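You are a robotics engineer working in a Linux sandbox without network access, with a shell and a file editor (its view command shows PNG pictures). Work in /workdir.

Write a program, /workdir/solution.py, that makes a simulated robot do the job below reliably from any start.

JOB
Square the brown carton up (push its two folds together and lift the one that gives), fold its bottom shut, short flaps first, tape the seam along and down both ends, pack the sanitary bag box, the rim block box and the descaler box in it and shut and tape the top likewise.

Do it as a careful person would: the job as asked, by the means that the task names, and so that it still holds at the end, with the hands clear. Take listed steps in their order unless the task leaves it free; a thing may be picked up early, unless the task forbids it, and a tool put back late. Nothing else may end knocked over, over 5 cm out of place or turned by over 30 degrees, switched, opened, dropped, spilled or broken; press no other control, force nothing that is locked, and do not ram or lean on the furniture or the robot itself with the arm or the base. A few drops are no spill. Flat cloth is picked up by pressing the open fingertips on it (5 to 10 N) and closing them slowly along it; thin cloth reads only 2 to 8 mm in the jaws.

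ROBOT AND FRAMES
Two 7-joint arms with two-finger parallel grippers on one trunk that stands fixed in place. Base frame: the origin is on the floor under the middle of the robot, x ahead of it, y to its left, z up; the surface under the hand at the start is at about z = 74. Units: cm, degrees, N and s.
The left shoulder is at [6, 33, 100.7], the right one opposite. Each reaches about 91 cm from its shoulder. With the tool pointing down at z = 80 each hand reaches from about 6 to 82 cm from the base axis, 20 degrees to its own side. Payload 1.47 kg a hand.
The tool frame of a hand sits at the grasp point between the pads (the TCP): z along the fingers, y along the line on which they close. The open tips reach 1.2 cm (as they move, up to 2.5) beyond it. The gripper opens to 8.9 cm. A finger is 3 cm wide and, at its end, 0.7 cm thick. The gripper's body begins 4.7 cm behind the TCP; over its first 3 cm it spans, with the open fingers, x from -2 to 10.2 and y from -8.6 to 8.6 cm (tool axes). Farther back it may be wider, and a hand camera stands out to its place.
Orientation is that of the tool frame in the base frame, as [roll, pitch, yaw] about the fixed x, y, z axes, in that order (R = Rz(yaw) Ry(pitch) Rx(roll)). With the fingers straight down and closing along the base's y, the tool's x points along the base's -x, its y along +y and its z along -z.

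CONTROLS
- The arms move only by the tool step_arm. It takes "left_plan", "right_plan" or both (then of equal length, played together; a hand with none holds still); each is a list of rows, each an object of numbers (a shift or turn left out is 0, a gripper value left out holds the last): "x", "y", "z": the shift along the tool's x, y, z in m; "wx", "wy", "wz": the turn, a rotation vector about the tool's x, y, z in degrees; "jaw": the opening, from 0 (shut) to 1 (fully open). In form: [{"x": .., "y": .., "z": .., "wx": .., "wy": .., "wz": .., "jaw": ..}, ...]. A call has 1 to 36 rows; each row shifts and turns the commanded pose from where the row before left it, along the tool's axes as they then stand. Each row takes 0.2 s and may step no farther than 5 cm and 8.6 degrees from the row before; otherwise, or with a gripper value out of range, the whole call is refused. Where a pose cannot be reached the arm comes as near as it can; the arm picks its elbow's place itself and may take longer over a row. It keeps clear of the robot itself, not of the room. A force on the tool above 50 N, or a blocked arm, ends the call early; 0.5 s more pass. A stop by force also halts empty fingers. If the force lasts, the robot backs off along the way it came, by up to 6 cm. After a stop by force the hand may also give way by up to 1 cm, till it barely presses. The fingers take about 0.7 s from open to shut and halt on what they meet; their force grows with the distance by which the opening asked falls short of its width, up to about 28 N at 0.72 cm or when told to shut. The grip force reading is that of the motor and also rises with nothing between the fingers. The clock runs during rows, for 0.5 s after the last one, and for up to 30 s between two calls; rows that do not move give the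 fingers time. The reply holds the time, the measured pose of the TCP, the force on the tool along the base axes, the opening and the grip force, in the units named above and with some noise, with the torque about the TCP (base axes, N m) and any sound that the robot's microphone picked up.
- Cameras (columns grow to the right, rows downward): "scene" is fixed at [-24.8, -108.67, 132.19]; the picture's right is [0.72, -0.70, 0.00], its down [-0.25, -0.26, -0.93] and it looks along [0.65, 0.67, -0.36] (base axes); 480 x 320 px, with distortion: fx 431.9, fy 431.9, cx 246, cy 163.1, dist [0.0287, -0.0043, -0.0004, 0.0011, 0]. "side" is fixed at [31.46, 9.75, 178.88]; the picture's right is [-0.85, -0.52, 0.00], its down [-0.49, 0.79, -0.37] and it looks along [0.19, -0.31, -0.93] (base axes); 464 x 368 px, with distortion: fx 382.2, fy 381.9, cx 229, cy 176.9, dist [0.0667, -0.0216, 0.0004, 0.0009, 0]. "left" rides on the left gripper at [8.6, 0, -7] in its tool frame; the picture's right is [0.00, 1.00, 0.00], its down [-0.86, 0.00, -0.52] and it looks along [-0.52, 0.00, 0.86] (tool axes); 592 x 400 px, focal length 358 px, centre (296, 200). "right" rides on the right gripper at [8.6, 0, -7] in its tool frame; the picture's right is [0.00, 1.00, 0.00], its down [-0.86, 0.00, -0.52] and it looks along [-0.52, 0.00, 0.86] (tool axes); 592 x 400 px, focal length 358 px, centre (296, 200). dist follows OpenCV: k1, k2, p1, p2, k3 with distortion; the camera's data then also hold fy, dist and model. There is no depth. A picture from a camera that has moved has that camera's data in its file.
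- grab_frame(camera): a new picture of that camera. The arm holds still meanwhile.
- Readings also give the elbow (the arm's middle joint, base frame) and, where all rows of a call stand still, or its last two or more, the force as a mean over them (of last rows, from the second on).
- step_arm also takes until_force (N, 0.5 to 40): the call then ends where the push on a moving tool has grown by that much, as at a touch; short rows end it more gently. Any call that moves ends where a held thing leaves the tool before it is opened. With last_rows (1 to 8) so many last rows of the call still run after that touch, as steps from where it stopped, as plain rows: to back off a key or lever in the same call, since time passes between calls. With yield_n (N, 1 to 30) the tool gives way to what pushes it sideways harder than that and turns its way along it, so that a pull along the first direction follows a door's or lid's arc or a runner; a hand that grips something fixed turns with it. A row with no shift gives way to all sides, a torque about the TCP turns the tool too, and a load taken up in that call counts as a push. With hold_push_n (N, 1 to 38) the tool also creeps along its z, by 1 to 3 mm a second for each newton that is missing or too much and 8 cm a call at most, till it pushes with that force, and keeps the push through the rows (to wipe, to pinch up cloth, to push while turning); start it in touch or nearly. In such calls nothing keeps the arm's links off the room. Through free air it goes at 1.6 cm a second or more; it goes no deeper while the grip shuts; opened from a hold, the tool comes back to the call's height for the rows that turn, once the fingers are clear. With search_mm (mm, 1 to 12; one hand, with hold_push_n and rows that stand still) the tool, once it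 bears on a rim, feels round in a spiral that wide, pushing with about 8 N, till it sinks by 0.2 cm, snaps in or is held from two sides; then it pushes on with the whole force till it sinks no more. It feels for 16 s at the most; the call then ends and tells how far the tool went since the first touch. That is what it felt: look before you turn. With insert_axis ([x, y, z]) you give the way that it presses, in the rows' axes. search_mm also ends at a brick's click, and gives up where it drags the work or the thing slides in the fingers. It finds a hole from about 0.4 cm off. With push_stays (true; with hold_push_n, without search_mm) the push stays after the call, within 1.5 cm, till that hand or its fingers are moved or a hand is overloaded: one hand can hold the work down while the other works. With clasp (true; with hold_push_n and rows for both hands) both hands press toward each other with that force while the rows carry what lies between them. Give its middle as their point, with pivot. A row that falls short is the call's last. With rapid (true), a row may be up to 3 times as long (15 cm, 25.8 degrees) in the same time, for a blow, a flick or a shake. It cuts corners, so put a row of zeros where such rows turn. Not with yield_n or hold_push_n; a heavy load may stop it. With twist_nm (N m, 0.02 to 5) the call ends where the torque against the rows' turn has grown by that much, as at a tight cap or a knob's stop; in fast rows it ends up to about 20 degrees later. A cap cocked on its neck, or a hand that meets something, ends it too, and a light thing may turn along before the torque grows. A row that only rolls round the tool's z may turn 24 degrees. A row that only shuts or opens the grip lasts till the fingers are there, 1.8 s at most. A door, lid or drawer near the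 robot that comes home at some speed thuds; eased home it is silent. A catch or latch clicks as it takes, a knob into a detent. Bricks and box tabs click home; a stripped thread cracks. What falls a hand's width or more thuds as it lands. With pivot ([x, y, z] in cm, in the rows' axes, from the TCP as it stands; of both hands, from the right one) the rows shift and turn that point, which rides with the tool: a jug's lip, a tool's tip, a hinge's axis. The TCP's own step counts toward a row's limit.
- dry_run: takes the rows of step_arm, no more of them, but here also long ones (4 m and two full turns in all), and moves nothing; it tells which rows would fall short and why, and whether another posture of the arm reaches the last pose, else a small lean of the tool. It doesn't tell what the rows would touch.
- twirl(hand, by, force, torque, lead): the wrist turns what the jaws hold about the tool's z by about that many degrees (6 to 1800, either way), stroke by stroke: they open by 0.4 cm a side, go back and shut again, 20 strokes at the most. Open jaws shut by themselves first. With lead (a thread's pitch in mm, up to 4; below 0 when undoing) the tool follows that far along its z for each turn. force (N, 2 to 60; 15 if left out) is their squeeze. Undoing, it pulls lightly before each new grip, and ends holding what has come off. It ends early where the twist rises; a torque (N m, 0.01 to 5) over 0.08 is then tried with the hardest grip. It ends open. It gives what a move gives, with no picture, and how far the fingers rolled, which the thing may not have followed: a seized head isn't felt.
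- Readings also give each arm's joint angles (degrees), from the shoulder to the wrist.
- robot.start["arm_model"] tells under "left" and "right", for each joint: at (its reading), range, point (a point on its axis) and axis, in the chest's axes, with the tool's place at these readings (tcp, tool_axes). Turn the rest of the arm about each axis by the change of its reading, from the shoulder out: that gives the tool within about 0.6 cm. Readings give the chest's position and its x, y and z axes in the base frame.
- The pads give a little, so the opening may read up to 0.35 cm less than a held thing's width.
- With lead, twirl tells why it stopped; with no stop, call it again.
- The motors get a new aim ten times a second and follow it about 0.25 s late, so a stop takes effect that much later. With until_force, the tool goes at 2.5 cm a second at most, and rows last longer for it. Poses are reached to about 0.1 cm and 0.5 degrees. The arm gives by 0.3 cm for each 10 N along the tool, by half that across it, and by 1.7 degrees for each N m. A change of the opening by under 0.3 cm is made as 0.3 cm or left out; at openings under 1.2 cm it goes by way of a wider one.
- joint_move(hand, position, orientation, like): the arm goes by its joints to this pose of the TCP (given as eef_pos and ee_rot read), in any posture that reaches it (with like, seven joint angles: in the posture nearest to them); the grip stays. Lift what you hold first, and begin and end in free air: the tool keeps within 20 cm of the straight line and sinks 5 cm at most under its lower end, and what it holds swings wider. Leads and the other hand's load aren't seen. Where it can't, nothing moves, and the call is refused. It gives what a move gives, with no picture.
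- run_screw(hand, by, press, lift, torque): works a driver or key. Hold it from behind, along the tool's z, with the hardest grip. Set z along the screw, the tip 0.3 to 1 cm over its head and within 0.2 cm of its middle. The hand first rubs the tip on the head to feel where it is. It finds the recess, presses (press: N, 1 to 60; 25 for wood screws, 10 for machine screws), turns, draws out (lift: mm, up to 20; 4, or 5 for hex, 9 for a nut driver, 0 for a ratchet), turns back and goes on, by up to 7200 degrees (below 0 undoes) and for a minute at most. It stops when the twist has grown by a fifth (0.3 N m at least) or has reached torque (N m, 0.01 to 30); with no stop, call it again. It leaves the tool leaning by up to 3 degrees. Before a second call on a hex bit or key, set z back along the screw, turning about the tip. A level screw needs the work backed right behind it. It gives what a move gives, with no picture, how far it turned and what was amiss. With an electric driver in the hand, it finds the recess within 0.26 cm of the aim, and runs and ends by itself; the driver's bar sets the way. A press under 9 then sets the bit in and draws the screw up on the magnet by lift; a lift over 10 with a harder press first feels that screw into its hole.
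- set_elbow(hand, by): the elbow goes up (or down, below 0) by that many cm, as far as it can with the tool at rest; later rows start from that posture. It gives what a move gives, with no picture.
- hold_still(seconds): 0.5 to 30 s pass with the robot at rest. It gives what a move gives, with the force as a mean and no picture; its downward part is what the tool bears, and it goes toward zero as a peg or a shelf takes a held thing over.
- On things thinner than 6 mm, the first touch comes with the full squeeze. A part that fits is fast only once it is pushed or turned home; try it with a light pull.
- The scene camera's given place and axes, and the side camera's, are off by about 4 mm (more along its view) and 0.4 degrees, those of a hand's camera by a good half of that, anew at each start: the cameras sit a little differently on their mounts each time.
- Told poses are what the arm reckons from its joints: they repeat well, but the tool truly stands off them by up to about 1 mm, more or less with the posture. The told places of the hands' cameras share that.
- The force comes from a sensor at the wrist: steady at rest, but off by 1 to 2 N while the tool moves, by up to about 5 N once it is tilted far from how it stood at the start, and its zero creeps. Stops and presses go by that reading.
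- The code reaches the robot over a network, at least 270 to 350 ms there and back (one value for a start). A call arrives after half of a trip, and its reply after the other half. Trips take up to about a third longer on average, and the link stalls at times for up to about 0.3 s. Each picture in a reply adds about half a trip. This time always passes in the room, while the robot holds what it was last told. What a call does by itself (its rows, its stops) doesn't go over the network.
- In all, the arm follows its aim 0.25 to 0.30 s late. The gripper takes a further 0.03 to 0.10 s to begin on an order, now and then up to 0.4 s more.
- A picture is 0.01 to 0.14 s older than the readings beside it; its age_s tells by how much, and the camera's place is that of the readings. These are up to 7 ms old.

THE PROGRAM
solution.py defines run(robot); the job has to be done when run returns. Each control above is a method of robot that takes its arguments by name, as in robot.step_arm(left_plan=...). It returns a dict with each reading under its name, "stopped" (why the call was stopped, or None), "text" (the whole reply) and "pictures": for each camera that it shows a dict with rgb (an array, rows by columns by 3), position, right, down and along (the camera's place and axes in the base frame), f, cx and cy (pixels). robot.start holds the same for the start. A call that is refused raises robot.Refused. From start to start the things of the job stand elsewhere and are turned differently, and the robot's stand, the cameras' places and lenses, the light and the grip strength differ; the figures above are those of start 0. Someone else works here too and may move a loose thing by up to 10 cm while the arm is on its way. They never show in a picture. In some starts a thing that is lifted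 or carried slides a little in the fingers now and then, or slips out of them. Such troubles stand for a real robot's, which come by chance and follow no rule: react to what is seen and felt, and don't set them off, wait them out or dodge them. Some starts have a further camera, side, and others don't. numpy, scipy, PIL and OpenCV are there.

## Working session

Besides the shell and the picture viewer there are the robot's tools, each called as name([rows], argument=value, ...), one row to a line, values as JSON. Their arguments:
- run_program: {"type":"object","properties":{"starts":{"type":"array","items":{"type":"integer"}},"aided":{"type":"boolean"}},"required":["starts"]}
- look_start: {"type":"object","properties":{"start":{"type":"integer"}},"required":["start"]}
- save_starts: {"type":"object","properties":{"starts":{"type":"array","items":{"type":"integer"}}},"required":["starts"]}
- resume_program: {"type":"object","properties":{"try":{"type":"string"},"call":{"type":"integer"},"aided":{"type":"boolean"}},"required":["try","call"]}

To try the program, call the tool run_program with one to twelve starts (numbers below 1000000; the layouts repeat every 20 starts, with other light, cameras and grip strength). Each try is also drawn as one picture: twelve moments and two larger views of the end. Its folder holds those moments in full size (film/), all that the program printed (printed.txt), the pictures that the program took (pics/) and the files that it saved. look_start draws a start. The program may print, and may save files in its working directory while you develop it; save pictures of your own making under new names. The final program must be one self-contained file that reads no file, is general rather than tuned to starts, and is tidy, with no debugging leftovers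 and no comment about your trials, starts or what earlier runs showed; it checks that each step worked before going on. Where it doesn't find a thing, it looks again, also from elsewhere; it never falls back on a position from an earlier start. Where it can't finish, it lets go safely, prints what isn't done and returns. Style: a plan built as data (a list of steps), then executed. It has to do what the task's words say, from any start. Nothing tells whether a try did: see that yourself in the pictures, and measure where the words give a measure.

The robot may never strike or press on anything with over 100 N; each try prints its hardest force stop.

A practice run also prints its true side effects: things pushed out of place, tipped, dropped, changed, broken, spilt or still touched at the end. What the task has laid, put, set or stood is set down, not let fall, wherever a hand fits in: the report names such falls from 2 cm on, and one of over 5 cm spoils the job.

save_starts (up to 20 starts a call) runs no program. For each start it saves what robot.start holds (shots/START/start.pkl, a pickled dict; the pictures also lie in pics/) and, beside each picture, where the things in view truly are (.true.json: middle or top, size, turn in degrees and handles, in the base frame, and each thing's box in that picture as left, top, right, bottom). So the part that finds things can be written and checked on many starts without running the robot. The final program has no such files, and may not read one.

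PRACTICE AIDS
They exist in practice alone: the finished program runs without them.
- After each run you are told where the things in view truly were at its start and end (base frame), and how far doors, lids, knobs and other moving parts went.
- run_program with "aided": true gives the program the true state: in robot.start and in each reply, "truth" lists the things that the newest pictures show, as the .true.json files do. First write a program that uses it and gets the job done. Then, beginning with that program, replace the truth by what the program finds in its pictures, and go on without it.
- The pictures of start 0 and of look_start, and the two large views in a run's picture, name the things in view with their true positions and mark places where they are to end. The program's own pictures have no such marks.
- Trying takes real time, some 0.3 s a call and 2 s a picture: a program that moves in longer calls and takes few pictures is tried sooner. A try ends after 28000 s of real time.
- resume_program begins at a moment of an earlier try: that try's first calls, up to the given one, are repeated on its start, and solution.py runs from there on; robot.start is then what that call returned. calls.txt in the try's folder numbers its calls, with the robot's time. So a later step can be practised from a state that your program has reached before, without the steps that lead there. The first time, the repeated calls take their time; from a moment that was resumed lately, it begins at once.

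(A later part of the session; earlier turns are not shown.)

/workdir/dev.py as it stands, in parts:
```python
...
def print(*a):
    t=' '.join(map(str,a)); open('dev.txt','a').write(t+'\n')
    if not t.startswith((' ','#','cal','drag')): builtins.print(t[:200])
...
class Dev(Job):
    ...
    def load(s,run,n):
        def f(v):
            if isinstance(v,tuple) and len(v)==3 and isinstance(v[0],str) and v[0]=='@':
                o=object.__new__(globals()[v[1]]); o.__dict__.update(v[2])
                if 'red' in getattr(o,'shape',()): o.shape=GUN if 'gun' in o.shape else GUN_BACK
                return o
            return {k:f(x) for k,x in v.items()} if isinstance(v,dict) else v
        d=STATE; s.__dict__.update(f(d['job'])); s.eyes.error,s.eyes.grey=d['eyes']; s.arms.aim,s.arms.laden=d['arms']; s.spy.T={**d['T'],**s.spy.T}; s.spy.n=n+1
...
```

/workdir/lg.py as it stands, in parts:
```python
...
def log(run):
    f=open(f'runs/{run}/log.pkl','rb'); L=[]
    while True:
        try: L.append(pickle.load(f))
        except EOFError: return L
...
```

```bash
cd /workdir; grep -v "^   (" runs/070_start54/dev.txt | cut -c1-220
```

```text
## find the things call 1 t=1
cal left 9 [-0.1 -0.1  0.1  0.2  0.1  0.1] 2.6
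cal right 3 [ 0.1  0.3 -0.  -0.   0.1  0. ] 2.0
  saw1 flat a0.97 err[-0.   0.1] 0.3  | C[ 37.6 -18.2  74.7] e278 az-0.0 th2 b:0,0,0,0 t:0,0,0,0
  sanitary [53.9 19.8 75.4] -136 a0.97 err[0.1 0.1 0. ] -0.4
  rim bloc [30.8 17.5 76. ] 83 a0.94 err[0.  0.3 0. ] -0.9
  descaler [40.9 21.  76.3] 146 a0.94 err[0.1 0.2 0. ] 0.3
  red tape [ 47.6 -50.   76.9] -1 a0.92 err[0.  0.2 0. ] 0.6
## make room at the folds call 16 t=29
drag [ 37.6 -18.1 278.4] [ 40.6 -20.6 268. ] [2.1] [2.]
  pressed 41 L[-1  2 11] R[-5  1 18] w5.1,5.0 C[ 37.6 -18.2  74.7] e279 az-0.0 th2 b:0,0,0,0 t:0,0,0,0 
  saw2 flat a0.96 err[0.  0.1] -0.1  | C[ 40.5 -20.6  74.7] e268 az-0.0 th2 b:0,0,0,0 t:0,0,0,0
## push the folds together and lift the one that gives call 27 t=54
  touch 66 L[-1 11  4] R[  0 -11   0] w4.9,4.8 C[ 40.6 -20.4  74.7] e268 az-0.0 th2 b:0,0,0,0 t:0,0,0,0 
  crack 68 L[ 1 27  0] R[ -1 -28   0] w4.9,4.8 C[ 40.8 -20.1  75.4] e268 az-0.0 th6 b:0,0,0,0 t:0,0,0,0 
  open 76 L[ 0  2 -1] R[ 0 -2  0] w4.9,4.8 C[ 40.5 -20.5  89.6] e268 az-0.0 th106 b:0,0,0,0 t:0,0,0,0 
  saw3 lying a0.98 err[-0.1 -0. ] -0.4 th48 [1 1 3 2] | C[ 40.5 -19.2  80.4] e268 az-0.0 th45 b:0,0,0,0 t:0,0,0,0
## stand the carton up call 41 t=97
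  pinched 109 L[1 0 0] R[0 0 0] w0.3,8.9 C[ 40.2 -18.4  79.8] e268 az-0.1 th36 b:0,0,-8,0 t:2,0,0,0 
Could not stand the carton up: the left hand fell short by 18.8 cm and 81 degrees.
  trouble 111 L[ 1  0 -1] R[0 0 0] w0.3,8.9 C[ 39.3 -18.6  83.1] e268 az-0.3 th37 b:0,0,-5,0 t:2,0,0,0 
   q [  42   13   36  131 -126   48   66] [-42 -31  -1 120  42  91 -34]
## let go call 47 t=111
## see the carton call 51 t=119
  saw4 standing a0.97 err[-0.3  0.3] 1.2 th51 [ 2 -1  1  5] | C[ 43.  -16.9  87.6] e311 az-1.0 th50 b:0,0,-1,0 t:1,1,0,-1
## make room at the folds call 56 t=126
## push the folds together and lift the one that gives call 56 t=126
## stand the carton up call 56 t=126
## square the carton call 56 t=126
  pinch 147 L[-1  1  0] R[1 0 0] w0.3,0.3 C[ 43.  -16.7  87.6] e311 az-1.0 th50 b:0,0,-1,0 t:1,0,0,-1 
  over 157 L[-1  0  0] R[ 1  0 -1] w0.3,0.3 C[ 42.6 -16.4  88.6] e310 az-1.0 th135 b:0,0,-1,0 t:1,0,0,-1 
  saw5 standing a0.96 err[-0.2  0.3] 1.0 th89 [ 3  2 -2  3] | C[ 41.5 -20.9  87.6] e239 az-1.0 th90 b:0,0,-1,0 t:1,0,0,-1
## fold the short bottom flaps in call 70 t=178
  creased 190 L[1 0 4] R[1 2 4] w0.0,0.0 C[ 41.8 -20.6  87.6] e239 az-1.0 th89 b:0,119,-1,117 t:1,0,0,-1 
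  saw6 standing a0.96 err[-0.3  0.2] 0.9 th89 [ 3 62 -3 64] | C[ 41.7 -20.6  87.6] e239 az-1.0 th89 b:0,71,-1,70 t:1,0,0,-1
## fold the long bottom flaps shut call 79 t=209
   q [  10   20    3  112   78  102 -130] [ -20  -35   14  148   81   65 -106]
  kept 226 L[0 2 0] R[2 0 3] w0.3,0.0 C[ 41.4 -20.4  87.6] e239 az-1.0 th88 b:3,97,-1,102 t:1,0,0,-1 
  45 229 L[-1  3  3] R[2 0 3] w0.3,0.0 C[ 41.5 -20.4  87.6] e239 az-1.0 th89 b:44,97,-1,102 t:1,0,0,-1 
  far 90 244 L[0 1 2] R[-2 -3 13] w0.3,0.0 C[ 41.4 -20.4  87.6] e238 az-1.0 th88 b:59,90,90,90 t:1,0,2,-1 
   q [ 67   0   9 122 -90  41 112] [ -9   3  24 115  10  73  42]
  held 261 L[-1  3 16] R[ 2 -2 11] w0.0,0.0 C[ 41.5 -20.1  87.6] e237 az-1.0 th88 b:86,90,90,90 t:0,0,3,-1 
## find the tape gun for the bottom call 97 t=264
  red tape [ 47.6 -50.1  76.9] -1 a0.94 err[-0.   0.1  0. ] 0.7
## hold the bottom flaps shut call 100 t=269
  saw7 standing a0.98 err[-0.6  0.7] -0.0 th88 [95 90 96 87] | C[ 41.7 -20.2  87.6] e238 az-1.0 th88 b:86,90,90,90 t:-1,0,4,-1
  saw8 standing a0.96 err[-0.3 -0.2] 0.1 th89 [92 92 90 93] | C[ 41.7 -20.2  87.6] e238 az-1.0 th88 b:86,90,90,90 t:-1,0,4,-1
## take the tape gun for the bottom call 106 t=278
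  red tape [ 47.6 -50.3  76.9] -2 a0.94 err[-0.  -0.1  0. ] -0.0
  inhand a1.00 [-5.4 -1.8  0.9] 43.8 nominal [-5.2 -1.8  0.3] 44.0 err[ 0.1  0.1 -0.5] [ 0.1  0.1 -0.6]
## tape the bottom seam call 116 t=300
   q [  70   23    1  108 -107   39  129] [  6  31  11  64  34 112  51]
## put the tape gun back after the bottom call 140 t=354
  inhand a0.98 [-5.5 -1.8  1. ] 45.8 nominal [-5.2 -1.8  0.3] 44.0 err[ 0.2  0.1 -0.8] [ 0.3  0.  -0.6]
  gun down 365 L[ 1  0 -1] R[ 1  0 -4] w0.0,2.2 C[ 40.6 -19.9  87.6] e239 az-1.0 th88 b:90,90,90,90 t:1,0,1,-1 
  red tape [ 47.3 -50.4  76.9] 0 a0.95 err[-0.1  0.   0. ] 0.1
## check the bottom seam call 149 t=374
  saw9 standing a0.97 err[-0.1  0.1] 0.2 th87 [89 92 92 93] | C[ 40.6 -19.9  87.6] e239 az-1.0 th88 b:90,90,90,90 t:1,0,1,-1
  tape [0.72, 0.71, 0.72, 0.71, 0.71, 0.71, 0.26, 0.62]
## turn the carton over call 159 t=388
  rolled {0: 0.31, 90: 0.0, 180: 0.02, 270: 0.01}
  clasped 403 L[ 4 12  0] R[ -3 -12  -1] w4.5,4.5 C[ 40.9 -19.8  87.7] e239 az-1.0 th88 b:90,90,90,90 t:1,0,1,-1 
  spin 406 L[ 2 15  0] R[ -1 -14   0] w5.4,5.5 C[ 42.  -20.5  89.2] e262 az-1.0 th88 b:90,90,90,90 t:1,0,1,-1 
  spin 414 L[ 3 13 -1] R[ -2 -12  -1] w6.4,6.4 C[ 41.9 -20.6  80.8] e257 az1.0 th88 b:90,90,90,90 t:1,0,1,-1 
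  spin 417 L[ 4 10  1] R[ -4 -10   0] w7.3,7.3 C[ 41.9 -20.5  79.3] e236 az1.0 th88 b:90,90,90,90 t:1,0,1,-1 
  saw12 upright a0.98 err[-0.2  0.3] -0.6 th91 [4 2 0 3] | C[ 41.7 -20.7  79.2] e237 az1.0 th88 b:90,90,90,89 t:1,0,1,-1
  rolled {0: 0.01, 90: 0.01, 180: 0.34, 270: 0.01}
## spread the long flaps call 178 t=435
   q [  48   13   14   96  -10   60 -148] [-35  -6  41 113  12  81  36]
  spread 447 L[ 5 -2  2] R[-4  4  2] w0.0,0.0 C[ 41.3 -20.4  79.2] e237 az1.0 th88 b:90,89,90,89 t:-51,0,-47,-1 
  saw14 upright a0.96 err[-0.2 -0.1] -1.5 th92 [-22   3 -27   2] | C[ 41.2 -20.4  79.2] e238 az1.0 th88 b:90,89,90,89 t:-26,0,-24,-1
## pack the sanitary bag box call 187 t=462
  sanitary [53.9 19.8 75.4] -137 a0.98 err[0.1 0.1 0. ] -0.7
  grip 11.3 5.39
  saw15 upright a0.96 err[-0.1  0.3] -1.1 th92 [-19   4 -27   4] | C[ 41.2 -20.4  79.2] e238 az1.0 th88 b:90,89,90,89 t:-26,0,-24,-1
  inhand a0.99 [ 0.5 -0.   2. ] 13.8 nominal [ 0.6 -0.   1.7] 14.0 err[-0.  -0.1 -0.1] 
  across 0.2919410266257591
   STOP stopped in row 3 (left hand): the force on the tool changed by as much as was asked; the commanded pose now lies on the row's line, as far along as th
  down 497 L[0 0 0] R[1 0 0] w5.4,8.9 C[ 41.3 -20.5  79.2] e237 az1.0 th88 b:90,89,90,89 t:-26,0,-24,-1 
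  sanitary [ 41.7 -18.7  76.1] 146 a0.99 err[ 0.  -0.   0.1] 0.2
  in box [-1.8  0.4] 0
## push the sanitary bag box aside call 209 t=503
  pushed 512 L[0 0 0] R[1 0 0] w0.0,8.9 C[ 41.3 -20.5  79.2] e237 az1.0 th88 b:90,89,90,89 t:-26,0,-24,-1 
  sanitary [ 45.3 -13.5  76.1] 146 a0.99 err[0.2 0.  0. ] 0.2
  in box [-8.1  0.4] 0
## pack the rim block box call 215 t=516
  rim bloc [30.8 17.4 76. ] 84 a0.97 err[0.  0.2 0. ] 0.0
  grip 19.4 5.21
  saw16 standing a0.89 err[ 0.4 -0.2] -0.6 th91 [-122   21   -7   58] | C[ 41.3 -20.5  79.2] e237 az1.0 th88 b:90,89,90,89 t:-26,0,-24,-1
  inhand a0.97 [-0.4 -0.   1.6] 14.6 nominal [-0.6 -0.   1.4] 14.0 err[-0.   0.1  0. ] 
  across 0.1424196544792204
  down 569 L[ 0 -1  1] R[1 0 0] w5.2,8.9 C[ 41.3 -20.5  79.2] e237 az1.0 th88 b:90,89,90,89 t:-26,0,-24,-1 
  rim bloc [ 40.1 -22.5  76.7] 146 a0.98 err[0.  0.2 0.1] 0.3
  in box [2.3 0.4] 0
## push the rim block box aside call 237 t=576
  pushed 585 L[0 0 0] R[1 0 0] w0.0,8.9 C[ 41.3 -20.5  79.2] e237 az1.0 th88 b:90,89,90,89 t:-26,0,-24,-1 
  rim bloc [ 36.9 -27.3  76.7] 148 a0.89 err[-0.1  0.1  0. ] 1.3
  in box [8.1 0.4] 2
## pack the descaler box call 243 t=590
  descaler [40.9 20.8 76.3] 147 a0.98 err[0.1 0.1 0. ] 0.6
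  grip 12.0 4.55
  saw17 standing a0.88 err[ 0.3 -0.1] -1.2 th93 [-123  103  -16  101] | C[ 41.3 -20.5  79.2] e237 az1.0 th88 b:90,89,90,89 t:-26,0,-24,-1
  inhand a0.98 [0.4 0.  1.8] 15.0 nominal [0.6 0.  1.7] 14.0 err[ 0.1 -0.1 -0.3] 
  across 0.07885328993075272
   STOP stopped in row 3 (left hand): the force on the tool changed by as much as was asked; the commanded pose now lies on the row's line, as far along as th
  down 641 L[ 0  0 -2] R[1 0 0] w4.5,8.9 C[ 41.3 -20.5  79.2] e237 az1.0 th88 b:90,89,90,89 t:-26,0,-24,-1 
  descaler [ 41.5 -20.6  77. ] 147 a0.98 err[-0.1  0.2  0.3] -0.5
  in box [-0.   0.3] 0
## fold the short top flaps in call 265 t=648
  creased 659 L[0 0 0] R[1 0 0] w0.0,0.0 C[ 41.3 -20.5  79.2] e237 az1.0 th88 b:90,89,90,89 t:-26,0,-24,-1 
  saw18 standing a0.80 err[ 0.7 -0.2] 2.1 th91 [-122  141   -7  100] | C[ 41.3 -20.5  79.2] e237 az1.0 th88 b:90,89,90,89 t:-26,0,-24,-1
## fold the long top flaps shut call 274 t=679
   STOP stopped in row 12 (left hand): the arm was blocked (forearm on something outside); the commanded pose is now the measured one
Could not fold the long top flaps shut: a move was stopped: stopped in row 12 (left hand): the arm was blocked (forearm on something outside); the commanded pose is now the measured one.
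  trouble 711 L[0 1 0] R[ 1  0 -1] w5.3,0.0 C[ 41.3 -20.5  79.2] e237 az1.0 th88 b:90,89,90,89 t:-26,0,-24,-1 
   q [ -64   69   84  135 -125  -27   36] [-40 -32  -2 128  49  87 -52]
## let go call 277 t=711
   STOP stopped in row 2 (left hand): the arm was blocked (forearm on something outside); the commanded pose is now the measured one
Could not let go: a move was stopped: stopped in row 2 (left hand): the arm was blocked (forearm on something outside); the commanded pose is now the measured one.
  trouble 715 L[1 1 0] R[1 0 0] w6.1,0.0 C[ 41.3 -20.5  79.2] e237 az1.0 th88 b:90,89,90,89 t:-26,0,-24,-1 
   q [ -64   69   84  134 -125  -28   36] [-40 -32  -2 128  49  87 -52]
## let go call 281 t=715
## see the carton call 283 t=718
  saw19 standing a0.83 err[ 3.  -1.7] -0.3 th92 [-112  173  120  177] | C[ 41.3 -20.5  79.2] e237 az1.0 th88 b:90,89,90,89 t:-26,0,-24,-1
## fold the short top flaps in call 293 t=754
## fold the long top flaps shut call 293 t=754
   STOP stopped in row 13 (left hand): the arm was blocked (upper arm on something outside); the commanded pose is now the measured one
Could not fold the long top flaps shut: a move was stopped: stopped in row 13 (left hand): the arm was blocked (upper arm on something outside); the commanded pose is now the measured one.
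  trouble 787 L[1 0 0] R[1 0 0] w5.3,0.0 C[ 41.3 -20.5  79.2] e237 az1.0 th88 b:90,89,90,89 t:-26,0,-24,-1 
   q [ -63   90   88  139 -118   -2   35] [-26 -51  -2 135  44  78 -44]
## let go call 296 t=787
   STOP stopped in row 3 (left hand): the arm was blocked (upper arm on something outside); the commanded pose is now the measured one
Could not let go: a move was stopped: stopped in row 3 (left hand): the arm was blocked (upper arm on something outside); the commanded pose is now the measured one.
  trouble 791 L[1 0 0] R[1 0 0] w6.1,0.0 C[ 41.3 -20.5  79.2] e237 az1.0 th88 b:90,89,90,89 t:-26,0,-24,-1 
   q [ -64   88   88  139 -116   -5   35] [-26 -51  -2 135  44  78 -44]
## let go call 300 t=791
   STOP stopped in row 2 (left hand): the arm was blocked; the commanded pose is now the measured one
Could not let go: a move was stopped: stopped in row 2 (left hand): the arm was blocked; the commanded pose is now the measured one.
  trouble 796 L[0 0 0] R[ 2 -1  0] w6.9,0.0 C[ 41.3 -20.5  79.2] e237 az1.0 th88 b:90,89,90,89 t:-26,0,-24,-1 
   q [ -64   88   88  140 -116   -5   35] [-26 -51  -2 135  44  78 -44]
Not done: fold the short top flaps in; fold the long top flaps shut; find the tape gun for the top; hold the top flaps shut; take the tape gun for the top; tape the top seam; put the tape gun back after the top; check th
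t 796 C[ 41.3 -20.5  79.2] e237 az1.0 th88 b:90,89,90,89 t:-26,0,-24,-1
```

View /workdir/runs/070_start54/film.png

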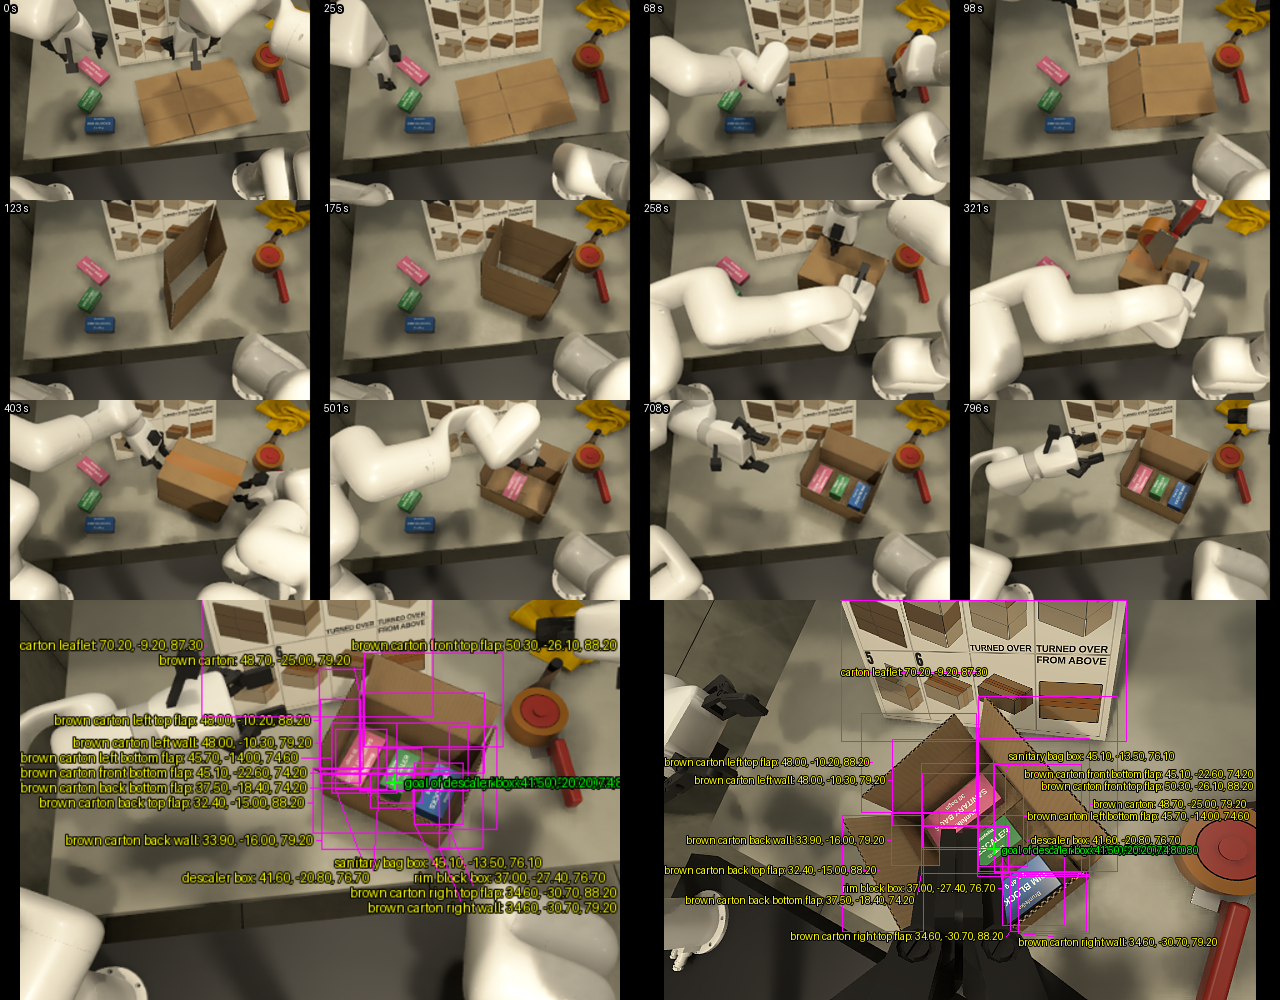

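```bash
cd /workdir; cat lg.py; python3 - <<'E'
from lg import log
L=log('070_start54')
for n,k,kw,r in L:
    if 41<n<=52:
        print(n,k,{a:(len(b) if isinstance(b,list) and a.endswith('plan') else b) for a,b in kw.items()},r.get('left_joint angles'),r.get('left_eef_pos'),r.get('stopped'))
        if n in (45,46): print(r['text'][:1500])
E
python3 -c "
import cv2,numpy as np,glob
ims=[cv2.imread(f) for f in ['runs/070_start54/o15_upright.jpg','runs/070_start54/o16_standing.jpg']]
print([i.shape for i in ims]); cv2.imwrite('v/a.png',np.hstack(ims))"
```

```text
import pickle,sys,numpy as np
def log(run):
    f=open(f'runs/{run}/log.pkl','rb'); L=[]
    while True:
        try: L.append(pickle.load(f))
        except EOFError: return L
if __name__=='__main__':
    a,b=(int(sys.argv[2]),int(sys.argv[3])) if len(sys.argv)>2 else (0,9999)
    I=lambda v:' '.join(f'{x:4.0f}' for x in v)
    for n,k,kw,r in log(sys.argv[1]):
        if a<=n<=b and k!='grab_frame': print(n,k[:6],max([len(v) for v in kw.values() if isinstance(v,list)]+[0]),'|',I(r['left_joint angles']),'e',I(r['left_elbow']),'|',I(r['right_joint angles']),'e',I(r['right_elbow']),(r['stopped'] or '')[:40])
42 joint_move {'hand': 'left', 'position': [22.373401052194396, -15.003907287333359, 102.2233258788681], 'orientation': [-99.7736568785305, -6.996558534455915, -127.4010645592966], 'like': [50.651754349507115, -13.162652770936718, 35.0, 144.62923624491748, -112.4402412902493, 47.819377755557596, 58.73573098111604]} [50.1, -13.1, 35.8, 144.6, -112.6, 48.2, 59.0] [22.34, -15.02, 102.23] None
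43 step_arm {'left_plan': 5} [52.8, 18.7, 38.0, 142.3, -126.0, 75.2, 71.7] [22.22, -16.99, 88.18] None
44 step_arm {'left_plan': 5} [50.2, 26.1, 33.1, 133.2, -134.1, 72.1, 69.5] [27.36, -20.98, 87.07] None
45 step_arm {'left_plan': 1} [50.4, 26.2, 33.1, 133.4, -134.4, 72.5, 69.5] [27.32, -20.98, 87.1] None
clock: 109.1
left_eef_pos: [27.32, -20.98, 87.1]
left_ee_rot: [-99.6, -6.7, -127.4]
left_contact_force: [0.7, -0.4, -0.5]
left_mean force: [0.79, -0.27, -0.47]
left_ft_torque: [-0.08, -0.24, -0.13]
left_gripper_width: 0.35
left_grasp_force: 22.1
left_joint angles: [50.4, 26.2, 33.1, 133.4, -134.4, 72.5, 69.5]
left_elbow: [14.59, 18.2, 125.11]
right_eef_pos: [39.65, -42.21, 118.59]
right_ee_rot: [-142.6, -22.4, -16.3]
right_contact_force: [0.4, 0.2, 0.2]
right_mean force: [0.41, 0.11, 0.11]
right_ft_torque: [-0.04, 0.08, 0.0]
right_gripper_width: 8.86
right_grasp_force: 0.0
right_joint angles: [-42.2, -31.4, -1.4, 120.5, 42.1, 91.1, -34.1]
right_elbow: [-2.1, -25.8, 128.41]
left joints allow a turn about the tool's z of: [250.0, -150.0]
chest position: [-0.01, -0.02, 100.7]
chest axes: [[1.0, 0.0, 0.0], [0.0, 1.0, 0.0], [0.0, 0.0, 1.0]]
46 step_arm {'left_plan': 30} [42.2, 12.7, 35.5, 130.7, -125.6, 48.0, 66.2] [28.6, -21.21, 93.05] None
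clock: 110.9
left_eef_pos: [28.6, -21.21, 93.05]
left_ee_rot: [-109.4, -13.3, -125.5]
left_contact_force: [1.1, -0.3, -0.7]
left_ft_torque: [-0.06, -0.09, -0.02]
left_gripper_width: 0.35
left_grasp_force: 22.3
left_joint angles: [42.2, 12.7, 35.5, 130.7, -125.6, 48.0, 66.2]
left_elbow: [11.8, 23.61, 128.28]
left hand out of reach, approached as far as the arm can: row 4 (row 4: the arm would meet the other arm; short by 0.5 cm and 1.0 degrees)
right_eef_pos: [39.65, -42.21, 118.58]
right_ee_rot: [-142.6, -22.4, -16.3]
right_contact_force: [0.3, 0.1, 0.1]
right_ft_torque: [-0.01, 0.06, 0.0]
right_gripper_width: 8.86
right_grasp_force: 0.0
right_joint angles: [-42.2, -31.4, -1.4, 120.5, 42.1, 91.1, -34.1]
right_elbow: [-2.1, -25.8, 128.41]
left joints allow a turn about the tool's z of: [240.0, -110.0]
chest position: [-0.01, -0.02, 100.7]
chest axes: [[1.0, 0.0, 0.0], [0.0, 1.0, 0.0], [0.0, 0.0, 1.0]]
47 grab_frame {'camera': 'side'} None None None
48 hold_still {'seconds': 0.5} [42.2, 12.7, 35.5, 130.7, -125.5, 47.9, 66.2] [28.59, -21.22, 93.05] None
49 step_arm {'left_plan': 2, 'until_force': 3} [44.0, 20.8, 34.6, 130.9, -131.1, 55.0, 70.6] [28.55, -21.27, 88.07] None
50 step_arm {'left_plan': 1, 'right_plan': 1} [43.9, 20.8, 34.6, 130.9, -131.3, 55.0, 70.8] [28.57, -21.24, 88.02] None
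51 step_arm {'left_plan': 13} [43.2, 11.0, 37.0, 135.6, -125.2, 50.8, 69.4] [26.43, -19.33, 91.58] None
52 joint_move {'hand': 'left', 'position': [49.31537613580802, 0.29669349537024736, 119.21488482921336], 'orientation': [150.92926999140073, -12.101422946797738, 6.647574428628161], 'like': [31.076054854280862, -6.775974229054899, 0.0, 98.52177113390462, 17.94595393668082, 61.98215967109794, 29.836378398858997]} [29.9, -6.7, 1.1, 98.3, 18.0, 62.3, 29.7] [49.33, 0.35, 119.22] None
[(400, 592, 3), (400, 592, 3)]
```

View /workdir/v/a.png

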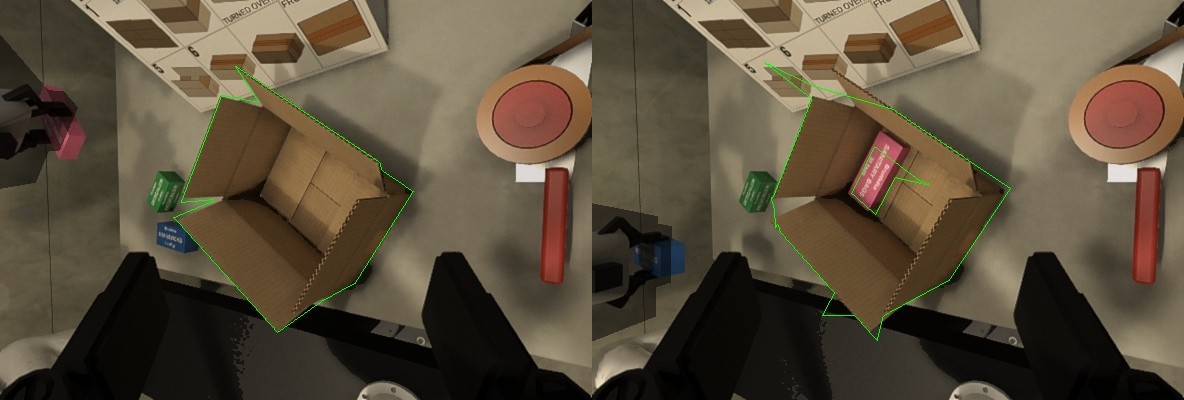

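```bash
cd /workdir; python3 - <<'E'
import pickle,glob
for r in sorted(glob.glob('runs/070_*'))+sorted(glob.glob('runs/066_*')):
    last=None; out=[]
    for f in sorted(glob.glob(r+'/d*.pkl')):
        t=pickle.load(open(f,'rb'))['T'].get('carton leaflet')
        if t:
            c=(round(t['centre'][0],1),round(t['centre'][1],1),t['yaw'])
            if c!=last: out.append((f.split('/')[-1][1:3],c)); last=c
    print(r[5:],out)
E
cat ks.py; cat ka.sh; cat gf.py
```

```text
070_start43 [('04', (70.9, -21.3, -90.0))]
070_start47 [('11', (78.0, -19.0, -102.0))]
070_start48 [('11', (80.5, -15.0, -90.0))]
070_start49 [('01', (83.7, -33.5, -98.0))]
070_start52 [('01', (75.5, -10.0, -90.0))]
070_start53 [('01', (75.5, -30.0, -90.0))]
070_start54 [('01', (66.4, -10.8, -86.0)), ('04', (70.2, -9.2, -83.0))]
070_start55 [('01', (75.5, -30.0, -90.0)), ('10', (81.0, -29.8, -91.0)), ('11', (81.4, -29.8, -92.0)), ('12', (83.0, -30.2, -95.0))]
070_start56 [('01', (84.8, -32.1, -89.0))]
070_start57 [('01', (70.5, -20.0, -90.0))]
066_start0 [('01', (91.2, -33.3, -92.0))]
066_start1 [('01', (85.5, -29.7, -88.0))]
066_start10 [('01', (80.5, -25.0, -90.0))]
066_start11 [('11', (79.2, -21.2, -72.0))]
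066_start18 [('01', (78.9, -34.9, -87.0))]
066_start19 []
066_start2 [('01', (70.5, -15.0, -90.0))]
066_start4 [('22', (80.0, -28.6, -69.0))]
066_start5 [('11', (81.3, -19.4, -90.0))]
066_start6 [('01', (75.5, -25.0, -90.0))]
"""offline kinematic run of the whole plan"""
import warnings; warnings.simplefilter('ignore')
import sys,pickle,re as _re
from lay import load
src=''.join(open(f).read() for f in ('core.py','things.py','vis.py','steps.py'))
exec('\n'.join(l for l in src.split('\n') if not l.endswith('#D')))
np.set_printoptions(precision=1,suppress=True,linewidth=190)
import os; exec(os.environ.get('SET',''))
GUNS={0:(55.7,-52.6,-8),2:(45.6,-47.3,1),4:(46,-52.2,8),6:(50.4,-57.9,1),7:(50,-52.2,-7),8:(55.5,-47.9,1),9:(52.2,-60,-5),10:(55.2,-57.7,1),11:(45.6,-55.4,-7),12:(50.7,-42.2,1),16:(55,-61.8,20),1:(50.7,-53.5,-4),3:(46.8,-52.1,6),5:(51.1,-49.4,-5),17:(45.5,-52.9,0),19:(48,-51.3,3),13:(50.5,-62.7,1),15:(50.4,-62.8,1),14:(47.6,-49.8,-2)}
def segdist(a,b,c,d):
    P=np.linspace(a,b,9); Q=np.linspace(c,d,9); return np.linalg.norm(P[:,None]-Q[None],axis=2).min()
class Fake:
    Refused=KeyError
    def __init__(s,k):
        s.start=st=pickle.load(open(f'shots/{k}/start.pkl','rb'))
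        s.C={h:Chain(st['arm_model'][h],vec(*st['chest position']),np.array(st['chest axes'])) for h in HANDS}
        s.q={h:vec(*st[h+'_joint angles']) for h in HANDS}; s.cmd={h:s.C[h].forward(s.q[h])[:2] for h in HANDS}; s.t=0; s.reset(); s.trace=[]
    def reset(s): s.m=dict(miss=np.zeros(2),lim=np.full(2,999.),j=[0,0],j3=np.zeros(2),arms=99,ez=np.full(2,999.),base=np.full(2,99.),reach=np.zeros(2),close=np.full(2,99.),ey=np.zeros(2),ex=np.full(2,99.))
    def links(s,h):
        p,R,P,D=s.C[h].forward(s.q[h]); return [(P[0],P[3]),(P[3],P[5]),(P[6],p-5*R[:,2]),(P[5],P[6]),(p+R@vec(9.3,0,-7.5),p-7.5*R[:,2])],P
    def meas(s,miss):
        m=s.m; Ls=[]
        for i,h in enumerate(HANDS):
            q=s.q[h]; c=s.C[h]; mar=np.minimum(q-c.low,c.high-q); m['miss'][i]=max(m['miss'][i],miss.get(h,0))
            if mar.min()<m['lim'][i]: m['lim'][i]=mar.min(); m['j'][i]=int(mar.argmin())+1
            L,P=s.links(h); Ls.append(L); m['ez'][i]=min(m['ez'][i],P[3][2]); m['ey'][i]=max(m['ey'][i],abs(P[3][1])); m['ex'][i]=min(m['ex'][i],P[3][0]); d=np.linalg.norm(P[5]-P[0]); m['reach'][i]=max(m['reach'][i],d); m['close'][i]=min(m['close'][i],d)
            m['j3'][i]=max(m['j3'][i],abs(q[2]))
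            p,R,_,D=c.forward(q); B=[(p-25.5*R[:,2],4.8),(P[5]+5*D[5],5),(P[5]-5*D[5],5),(p+R@vec(9.3,0,-7.5),2.8),(p,3),(p-8*R[:,2]+3*R[:,1],4.5),(p-8*R[:,2]-3*R[:,1],4.5),(P[3],7)]
            sh=min(np.hypot(max(0,66-b[0]),max(0,137.5-b[2]))-r for b,r in B); m['shelf']=min(m.get('shelf',99),sh); s.sh=min(getattr(s,'sh',99),sh)
            lf=min([np.hypot(max(0,(57.5-0.146*b[1]+(min(b[2],100.5)-74)*0.51-b[0])*0.89),max(0,b[2]-100.5,-40-b[1],b[1]-10))-r for b,r in B]); m['leaf']=min(m.get('leaf',99),lf); s.lf=min(getattr(s,'lf',99),lf)
            if i==0: wl=P[3][1]+10*max(0,D[3][1]); m['wl']=max(m.get('wl',0),wl); s.wl=max(getattr(s,'wl',0),wl)
            m['base'][i]=min(m['base'][i],*[segdist(*l,vec(6,y,74),vec(6,y,100.7)) for l in L[2:] for y in (33,-33)])
        m['up']=min(m.get('up',99),*[segdist(*a,*b) for i in (0,1) for a in Ls[i][2:] for b in Ls[1-i][:1]])
        s.ar=min([getattr(s,'ar',(99,))]+[(round(float(segdist(*a,*b)),1),i,j) for i,a in enumerate(Ls[0]) for j,b in enumerate(Ls[1])]); m['arms']=min(m['arms'],s.ar[0])
    def reply(s):
        r={'chest position':s.start['chest position'],'chest axes':s.start['chest axes'],'text':'','stopped':None,'clock':s.t}
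        for h in HANDS:
            p,R,P,_=s.C[h].forward(s.q[h]); r.update({h+'_eef_pos':p,h+'_ee_rot':Rotation.from_matrix(R).as_euler('xyz',degrees=True),h+'_joint angles':s.q[h],h+'_contact_force':np.zeros(3),h+'_gripper_width':2,h+'_grasp_force':9,h+'_elbow':P[3]})
        return r
    def hold_still(s,seconds): s.t+=seconds; return s.reply()
    def step_arm(s,left_plan=None,right_plan=None,until_force=None,**kw):
        s.ar=(99,); s.wl=0; s.sh=s.lf=99; plans={h:p for h,p in zip(HANDS,(left_plan,right_plan)) if p}
        for i in range(len(next(iter(plans.values())))):
            miss={}
            for h,rows in plans.items():
                row=rows[i]; p,R=s.cmd[h]; d=vec(*[row.get(a,0) for a in 'xyz'])*100; w=np.radians([row.get(a,0) for a in ('wx','wy','wz')])
                assert np.linalg.norm(d)<5.001 and np.degrees(np.linalg.norm(w))<8.601
                s.cmd[h]=(p+R@d,R@cv2.Rodrigues(w)[0]); s.q[h],miss[h]=s.C[h].follow(s.cmd[h],s.q[h])
            s.t+=0.2
            if i%2: s.meas(miss)
        s.meas(miss); s.t+=1
        if V>1: print('     ',f"a{s.ar} m{s.m['miss'].max():.1f} sh{s.sh:.1f} lf{s.lf:.1f} wl{s.wl:.1f}",s.q['left'].round().astype(int),s.q['right'].round().astype(int),len(rows),sys._getframe(2).f_code.co_name,sys._getframe(3).f_code.co_name)
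        return s.reply()
    def joint_move(s,hand,position,orientation,like):
        s.ar=(99,); s.wl=0; s.sh=s.lf=99; c=s.C[hand]; g=(vec(*position),Rotation.from_euler('xyz',orientation,degrees=True).as_matrix()); q0=s.q[hand]; q1,miss=c.follow(g,vec(*like)); p0=s.cmd[hand][0]; dev=sink=0
        for k in np.linspace(0,1,13)[1:]:
            s.q[hand]=q0+k*(q1-q0); p=c.forward(s.q[hand])[0]; dev=max(dev,np.linalg.norm(np.linspace(p0,g[0],30)-p,axis=1).min()); sink=max(sink,min(p0[2],g[0][2])-p[2]); s.meas({hand:miss})
        s.cmd[hand]=g; s.t+=3; s.m['dev']=max(s.m.get('dev',0),dev); s.m['sink']=max(s.m.get('sink',0),sink)
        if V>1: print('      swing',hand,q1.round().astype(int),f'a{s.ar} dev{dev:.0f} sink{sink:.0f} sh{s.sh:.1f} lf{s.lf:.1f} wl{s.wl:.1f}')
        return s.reply()
    def set_elbow(s,hand,by):
        c=s.C[hand]; z0=c.forward(s.q[hand])[2][3][2]
        for _ in range(80):
            p,R,P,D=c.forward(s.q[hand]); J=np.vstack([np.cross(D,p-P).T,20*D.T]); n=np.linalg.svd(J)[2][-1]*3
            best=max((c.follow(s.cmd[hand],np.clip(s.q[hand]+k*n,c.low,c.high))[0] for k in (-1,1)),key=lambda q:np.sign(by)*c.forward(q)[2][3][2])
            z=c.forward(best)[2][3][2]
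            if np.sign(by)*(z-P[3][2])<0.005 or abs(z-z0)>abs(by): break
            s.q[hand]=best; s.meas({})
        s.t+=2
        if V>1: print('      elbow',hand,s.q[hand].round().astype(int))
        return s.reply()
def check(c,t): pass
Roller.bear=lambda *a:None
Roller.cut=lambda s,*k:s.move(*k[:2])
View=None; ROLLED=rolled_by
def runk(k):
    global spot_good,spot_gun,spot_carton,taped
    T=load(k)
    if not all(n in T for n in ('brown carton','brown carton back wall',*GOODS)): print(k,'skip',list(T)); return
    R=Fake(k); job=Job(R); E=job.eyes
    m=(vec(*T['brown carton']['centre'])+vec(*T['brown carton back wall']['centre']))/2; flat=flat_carton(m[0],m[1],T['brown carton']['yaw'])
    goods={n:Solid.box(GOODS[n][0],GOODS[n][1],at_height(T[n]['centre'],0),T[n]['yaw']) for n in GOODS}
    g=GUNS.get(k,(m[0]+5,m[1]-32,0)); gun=Solid(GUN,vec(g[0],g[1],76.9),turn(UP,g[2]))
    Solid.refit=Carton.refit=lambda s,*a:s; E.look=lambda h:type('V',(),{'colour':lambda s,p:vec(0,0)})(); E.calibrate=lambda h,v,t:v; E.in_hand=lambda h,t,g:g; taped=lambda *a:1
    spot_good=lambda v,n,floor=0:goods[n] if not floor else goods[n].placed(at_height(job.box.rim(GOODS[n][3],0,0),3),turn(UP,330)); spot_gun=lambda v:gun; spot_carton=lambda v,e,s:e or flat
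    out=[]; pass; where={}
    def pk(job,name,along):
        job.arms.travel(left=inside(job.box,along,23,jaw=1)); job.goods[name]=goods[name].placed(at_height(job.box.rim(along if along==GOODS[name][2] else 2*along,0,0),3),turn(UP,330)); return True
    globals()['packed']=pk; rb=ROLLED; globals()['rolled_by']=lambda job:(rb(job),0)[1]
    for st in PLAN:
        R.reset()
        if V>1: print(st.name)
        try: st.action(job,*st.arguments); bad=''
        except Trouble as t: bad=str(t)
        m=R.m; out.append(m)
        flag=bad or m.get('wl',0)>44 or m.get('shelf',99)<2 or (k==14 and m.get('leaf',99)<1) or m['lim'].min()<3 or m['arms']<8 or m.get('up',99)<16 or m['base'].min()<13 or m['miss'].max()>.3 or m['ez'].min()<108 or m['close'].min()<15 or m.get('dev',0)>17 or m.get('sink',0)>5.5
        if V or flag: print(f"{k:2d} {st.name[:26]:26s} miss{m['miss']} lim{m['lim'].round()}J{m['j']} j3{m['j3'].round()} arms{m['arms']:.0f} up{m.get('up',99):.0f} base{m['base'].round()} ez{m['ez'].round()} ey{m['ey'].round()} reach{m['reach'].round()} close{m['close'].round()} dev{m.get('dev',0):.0f},{m.get('sink',0):.0f} sh{m.get('shelf',99):.1f} lf{m.get('leaf',99):.1f} wl{m.get('wl',0):.1f} {bad}")
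        if bad: break
    print(k,'spot',job.spot,'t',round(R.t))
if __name__=='__main__':
    V=int(sys.argv[1])
    for k in map(int,sys.argv[2:]): runk(k)
cd /workdir; (python3 ks.py 0 0 1 2 3 4 5 6 7 8 9 > /tmp/ka.txt &  python3 ks.py 0 10 11 12 13 14 15 16 17 18 > /tmp/kb.txt; wait); cat /tmp/ka.txt /tmp/kb.txt | sed 's/j3\[[^]]*\] //; s/ey\[[^]]*\] //; s/  */ /g; s/\.\]/]/g; s/\. / /g' | cut -c1-190
import json,cv2,numpy as np,pickle
src=''.join(open(f).read() for f in ('core.py','things.py','vis.py'))
exec('\n'.join(l for l in src.split('\n') if not l.endswith('#D')))
np.set_printoptions(precision=1,suppress=True,linewidth=190)
def view(path,grey=None):
    d=json.load(open(path+'.json')); rgb=cv2.imread(path+'.png')[...,::-1].astype(float)
    pic=dict(rgb=rgb,position=d['position'],right=d['right'],down=d['down'],along=d['along'],f=d.get('f',358),cx=d.get('cx',296),cy=d.get('cy',200))
    v=View(pic,table_grey(rgb) if grey is None else grey); v.rgb=rgb; return v
```

```bash
cd /workdir; sed -n '/take the tape gun for the bottom/,/turn the carton/p' runs/070_start55/dev.txt | grep -v "^   (" | cut -c1-200; ls runs/070_start55/pics | sed -n 1,80p | grep png | tr '\n' ' '
```

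```text
## take the tape gun for the bottom call 104 t=257
  red tape [ 50.6 -62.8  76.9] 1 a0.97 err[0.1 0.1 0. ] 0.7
Could not take the tape gun for the bottom: a move was stopped: stopped in row 15 (right hand): the held thing left the tool; the commanded pose is now the measured one.
  trouble 276 L[0 0 4] R[ 1  0 -1] w0.0,0.0 C[ 43.8 -19.8  87.6] e239 az-1.0 th88 b:84,89,88,89 t:0,0,3,0 thud
   q [  60   24    8  107 -109   39  128] [-39   1  21  90  24 109   1]
## let go call 114 t=276
## see the carton call 115 t=278
  saw9 standing a0.98 err[-0.1  0.4] 0.1 th87 [88 84 96 92] | C[ 43.8 -19.8  87.6] e239 az-1.0 th88 b:83,89,87,89 t:0,0,3,0
## find the tape gun for the bottom call 118 t=283
  red tape [ 66.1 -25.5  76.7] -98 a0.92 err[-0.  -0.5  0. ] -0.4
   q [  60   24    8  107 -109   39  128] [ 16  45   2  62  -1  73 -64]
   STOP stopped in row 2 (right hand): the force on the tool changed by as much as was asked; the commanded pose now lies on the row's line, as far along as t
Could not find the tape gun for the bottom: the fingers met something at the tape gun.
  trouble 296 L[0 0 4] R[0 0 0] w0.0,5.3 C[ 43.8 -19.8  87.6] e239 az-1.0 th88 b:81,89,85,89 t:0,0,3,0 
   q [  60   24    8  106 -109   39  128] [ 16  49   2  73  -2  58 -64]
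## let go call 127 t=296
## see the carton call 130 t=303
  saw10 standing a0.99 err[-0.1  0.5] 0.5 th87 [85 85 97 96] | C[ 43.8 -19.8  87.6] e238 az-1.0 th88 b:80,89,84,89 t:0,0,2,0
## find the tape gun for the bottom call 133 t=307
  red tape [ 67.  -25.4  76.7] -98 a0.92 err[-0.1 -0.5 -0.1] -0.8
   q [  60   24    8  106 -109   39  128] [ 16  46   2  60  -1  74 -64]
   STOP stopped in row 2 (right hand): the force on the tool changed by as much as was asked; the commanded pose now lies on the row's line, as far along as t
Could not find the tape gun for the bottom: the fingers met something at the tape gun.
  trouble 322 L[0 0 4] R[ 0  0 -1] w0.0,5.3 C[ 43.8 -19.8  87.6] e238 az-1.0 th88 b:78,89,82,89 t:0,0,2,0 
   q [  60   24    9  106 -109   39  128] [ 16  51   2  68  -2  61 -64]
## let go call 142 t=322
## see the carton call 145 t=328
  saw11 standing a0.98 err[-0.1  0.5] 0.1 th87 [82 88 97 96] | C[ 43.7 -19.8  87.6] e239 az-1.0 th88 b:77,89,82,89 t:0,0,2,0
## find the tape gun for the bottom call 148 t=332
  red tape [ 67.6 -25.2  76.7] -98 a0.93 err[-0.1 -0.4  0. ] -0.3
   q [  60   24    9  106 -109   39  128] [ 16  49   1  55  -1  76 -64]
  hang up [ 69.2 -26.9 109.1] F [ 0.1  0.7 -4.6] Ty -0.05 w 2.19 gun [ 67.4 -28.3  95.9] u [-1.5  1.3 -9.8] 75.0 84 [ -2  49  29  25 -23 108 -71] 
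  hang turned [ 52.  -64.7 109.4] F [ 0.4  0.2 -4.2] Ty 0.05 w 2.19 gun [ 50.2 -63.1  96.3] u [ 0.9  1.8 -9.8] -5.0 84 [-46  18  15  74  -5  89 -33] 
  hang leant [ 56.  -64.6 108.4] F [-0.6 -0.2 -2.8] Ty -0.12 w 2.19 gun [ 57.1 -62.9  94.9] u [ 2.2  1.8 -9.6] 0.0 76 [-53   2  15 107  29  47 -55] 
  hang low [ 38.5 -64.9  83.3] F [-1.2  0.3 -0.5] Ty 0.2 w 2.24 gun [ 48.4 -63.3  78.1] u [ 9.8  1.8 -1.2] 0.0 8 [-55   5   8 139  21  28 -66] 
   STOP stopped in row 2 (right hand): the force on the tool changed by as much as was asked; the commanded pose now lies on the row's line, as far along as t
  hang down [ 38.3 -64.9  80.9] F [-1.  -0.1 -1.2] Ty -0.03 w 2.19 gun [ 48.3 -63.1  76.9] u [ 9.8  1.9 -0.1] 0.0 1 [-54   9   8 138  18  26 -64] 
  red tape [ 48.3 -63.3  76.9] 1 a0.96 err[-0.  -0.1  0. ] 0.8
## hold the bottom flaps shut call 175 t=384
  saw12 standing a0.99 err[0.  0.2] 1.2 th86 [88 88 94 90] | C[ 43.  -18.6  87.6] e238 az-1.0 th88 b:84,90,90,90 t:3,0,0,0
  saw13 standing a0.99 err[0.1 0. ] 0.5 th89 [92 86 89 92] | C[ 43.  -18.6  87.6] e238 az-1.0 th88 b:84,90,90,90 t:3,0,0,0
## take the tape gun for the bottom call 182 t=394
  red tape [ 48.4 -63.1  76.9] 1 a0.97 err[0.1 0.1 0. ] 1.0
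  inhand a1.00 [-5.2 -1.8  0.3] 46.7 nominal [-5.2 -1.8  0.3] 44.0 err[0.1 0.2 0.1] [ 0.1  0.1 -0.1]
## tape the bottom seam call 192 t=414
   q [  60   22    9  109 -111   38  129] [ -5  37  36  60  19 107  61]
## put the tape gun back after the bottom call 216 t=468
  inhand a0.98 [-5.3 -1.8  0.4] 45.0 nominal [-5.2 -1.8  0.3] 44.0 err[0.1 0.3 0.1] [ 0.1  0.1 -0.2]
  gun down 478 L[1 0 0] R[0 0 0] w0.0,2.2 C[ 42.2 -18.4  87.6] e241 az-1.0 th88 b:90,90,90,90 t:1,0,2,0 
  red tape [ 50.4 -62.9  76.9] 2 a0.94 err[0.1 0.1 0. ] 0.6
## check the bottom seam call 225 t=486
  saw14 standing a0.97 err[0.  0.2] 0.5 th87 [98 93 90 93] | C[ 42.2 -18.4  87.6] e241 az-1.0 th88 b:90,90,90,90 t:1,0,0,0
  tape [0.68, 0.67, 0.67, 0.66, 0.65, 0.66, 0.21, 0.56]
## turn the carton over call 235 t=501
000_left.png 000_right.png 000_scene.png 000_side.png 006_left.png 007_right.png 012_left.png 013_right.png 019_left.png 020_right.png 033_left.png 034_right.png 053_left.png 054_right.png 071_left.png 072_right.png 089_left.png 090_right.png 100_left.png 101_right.png 126_right.png 130_right.png 133_right.png 136_right.png 144_side.png 149_right.png 152_right.png 155_right.png 159_side.png 165_right.png 168_right.png 172_right.png 175_side.png 182_right.png 185_right.png 188_right.png 194_side.png 196_side.png 198_side.png 201_side.png 
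```

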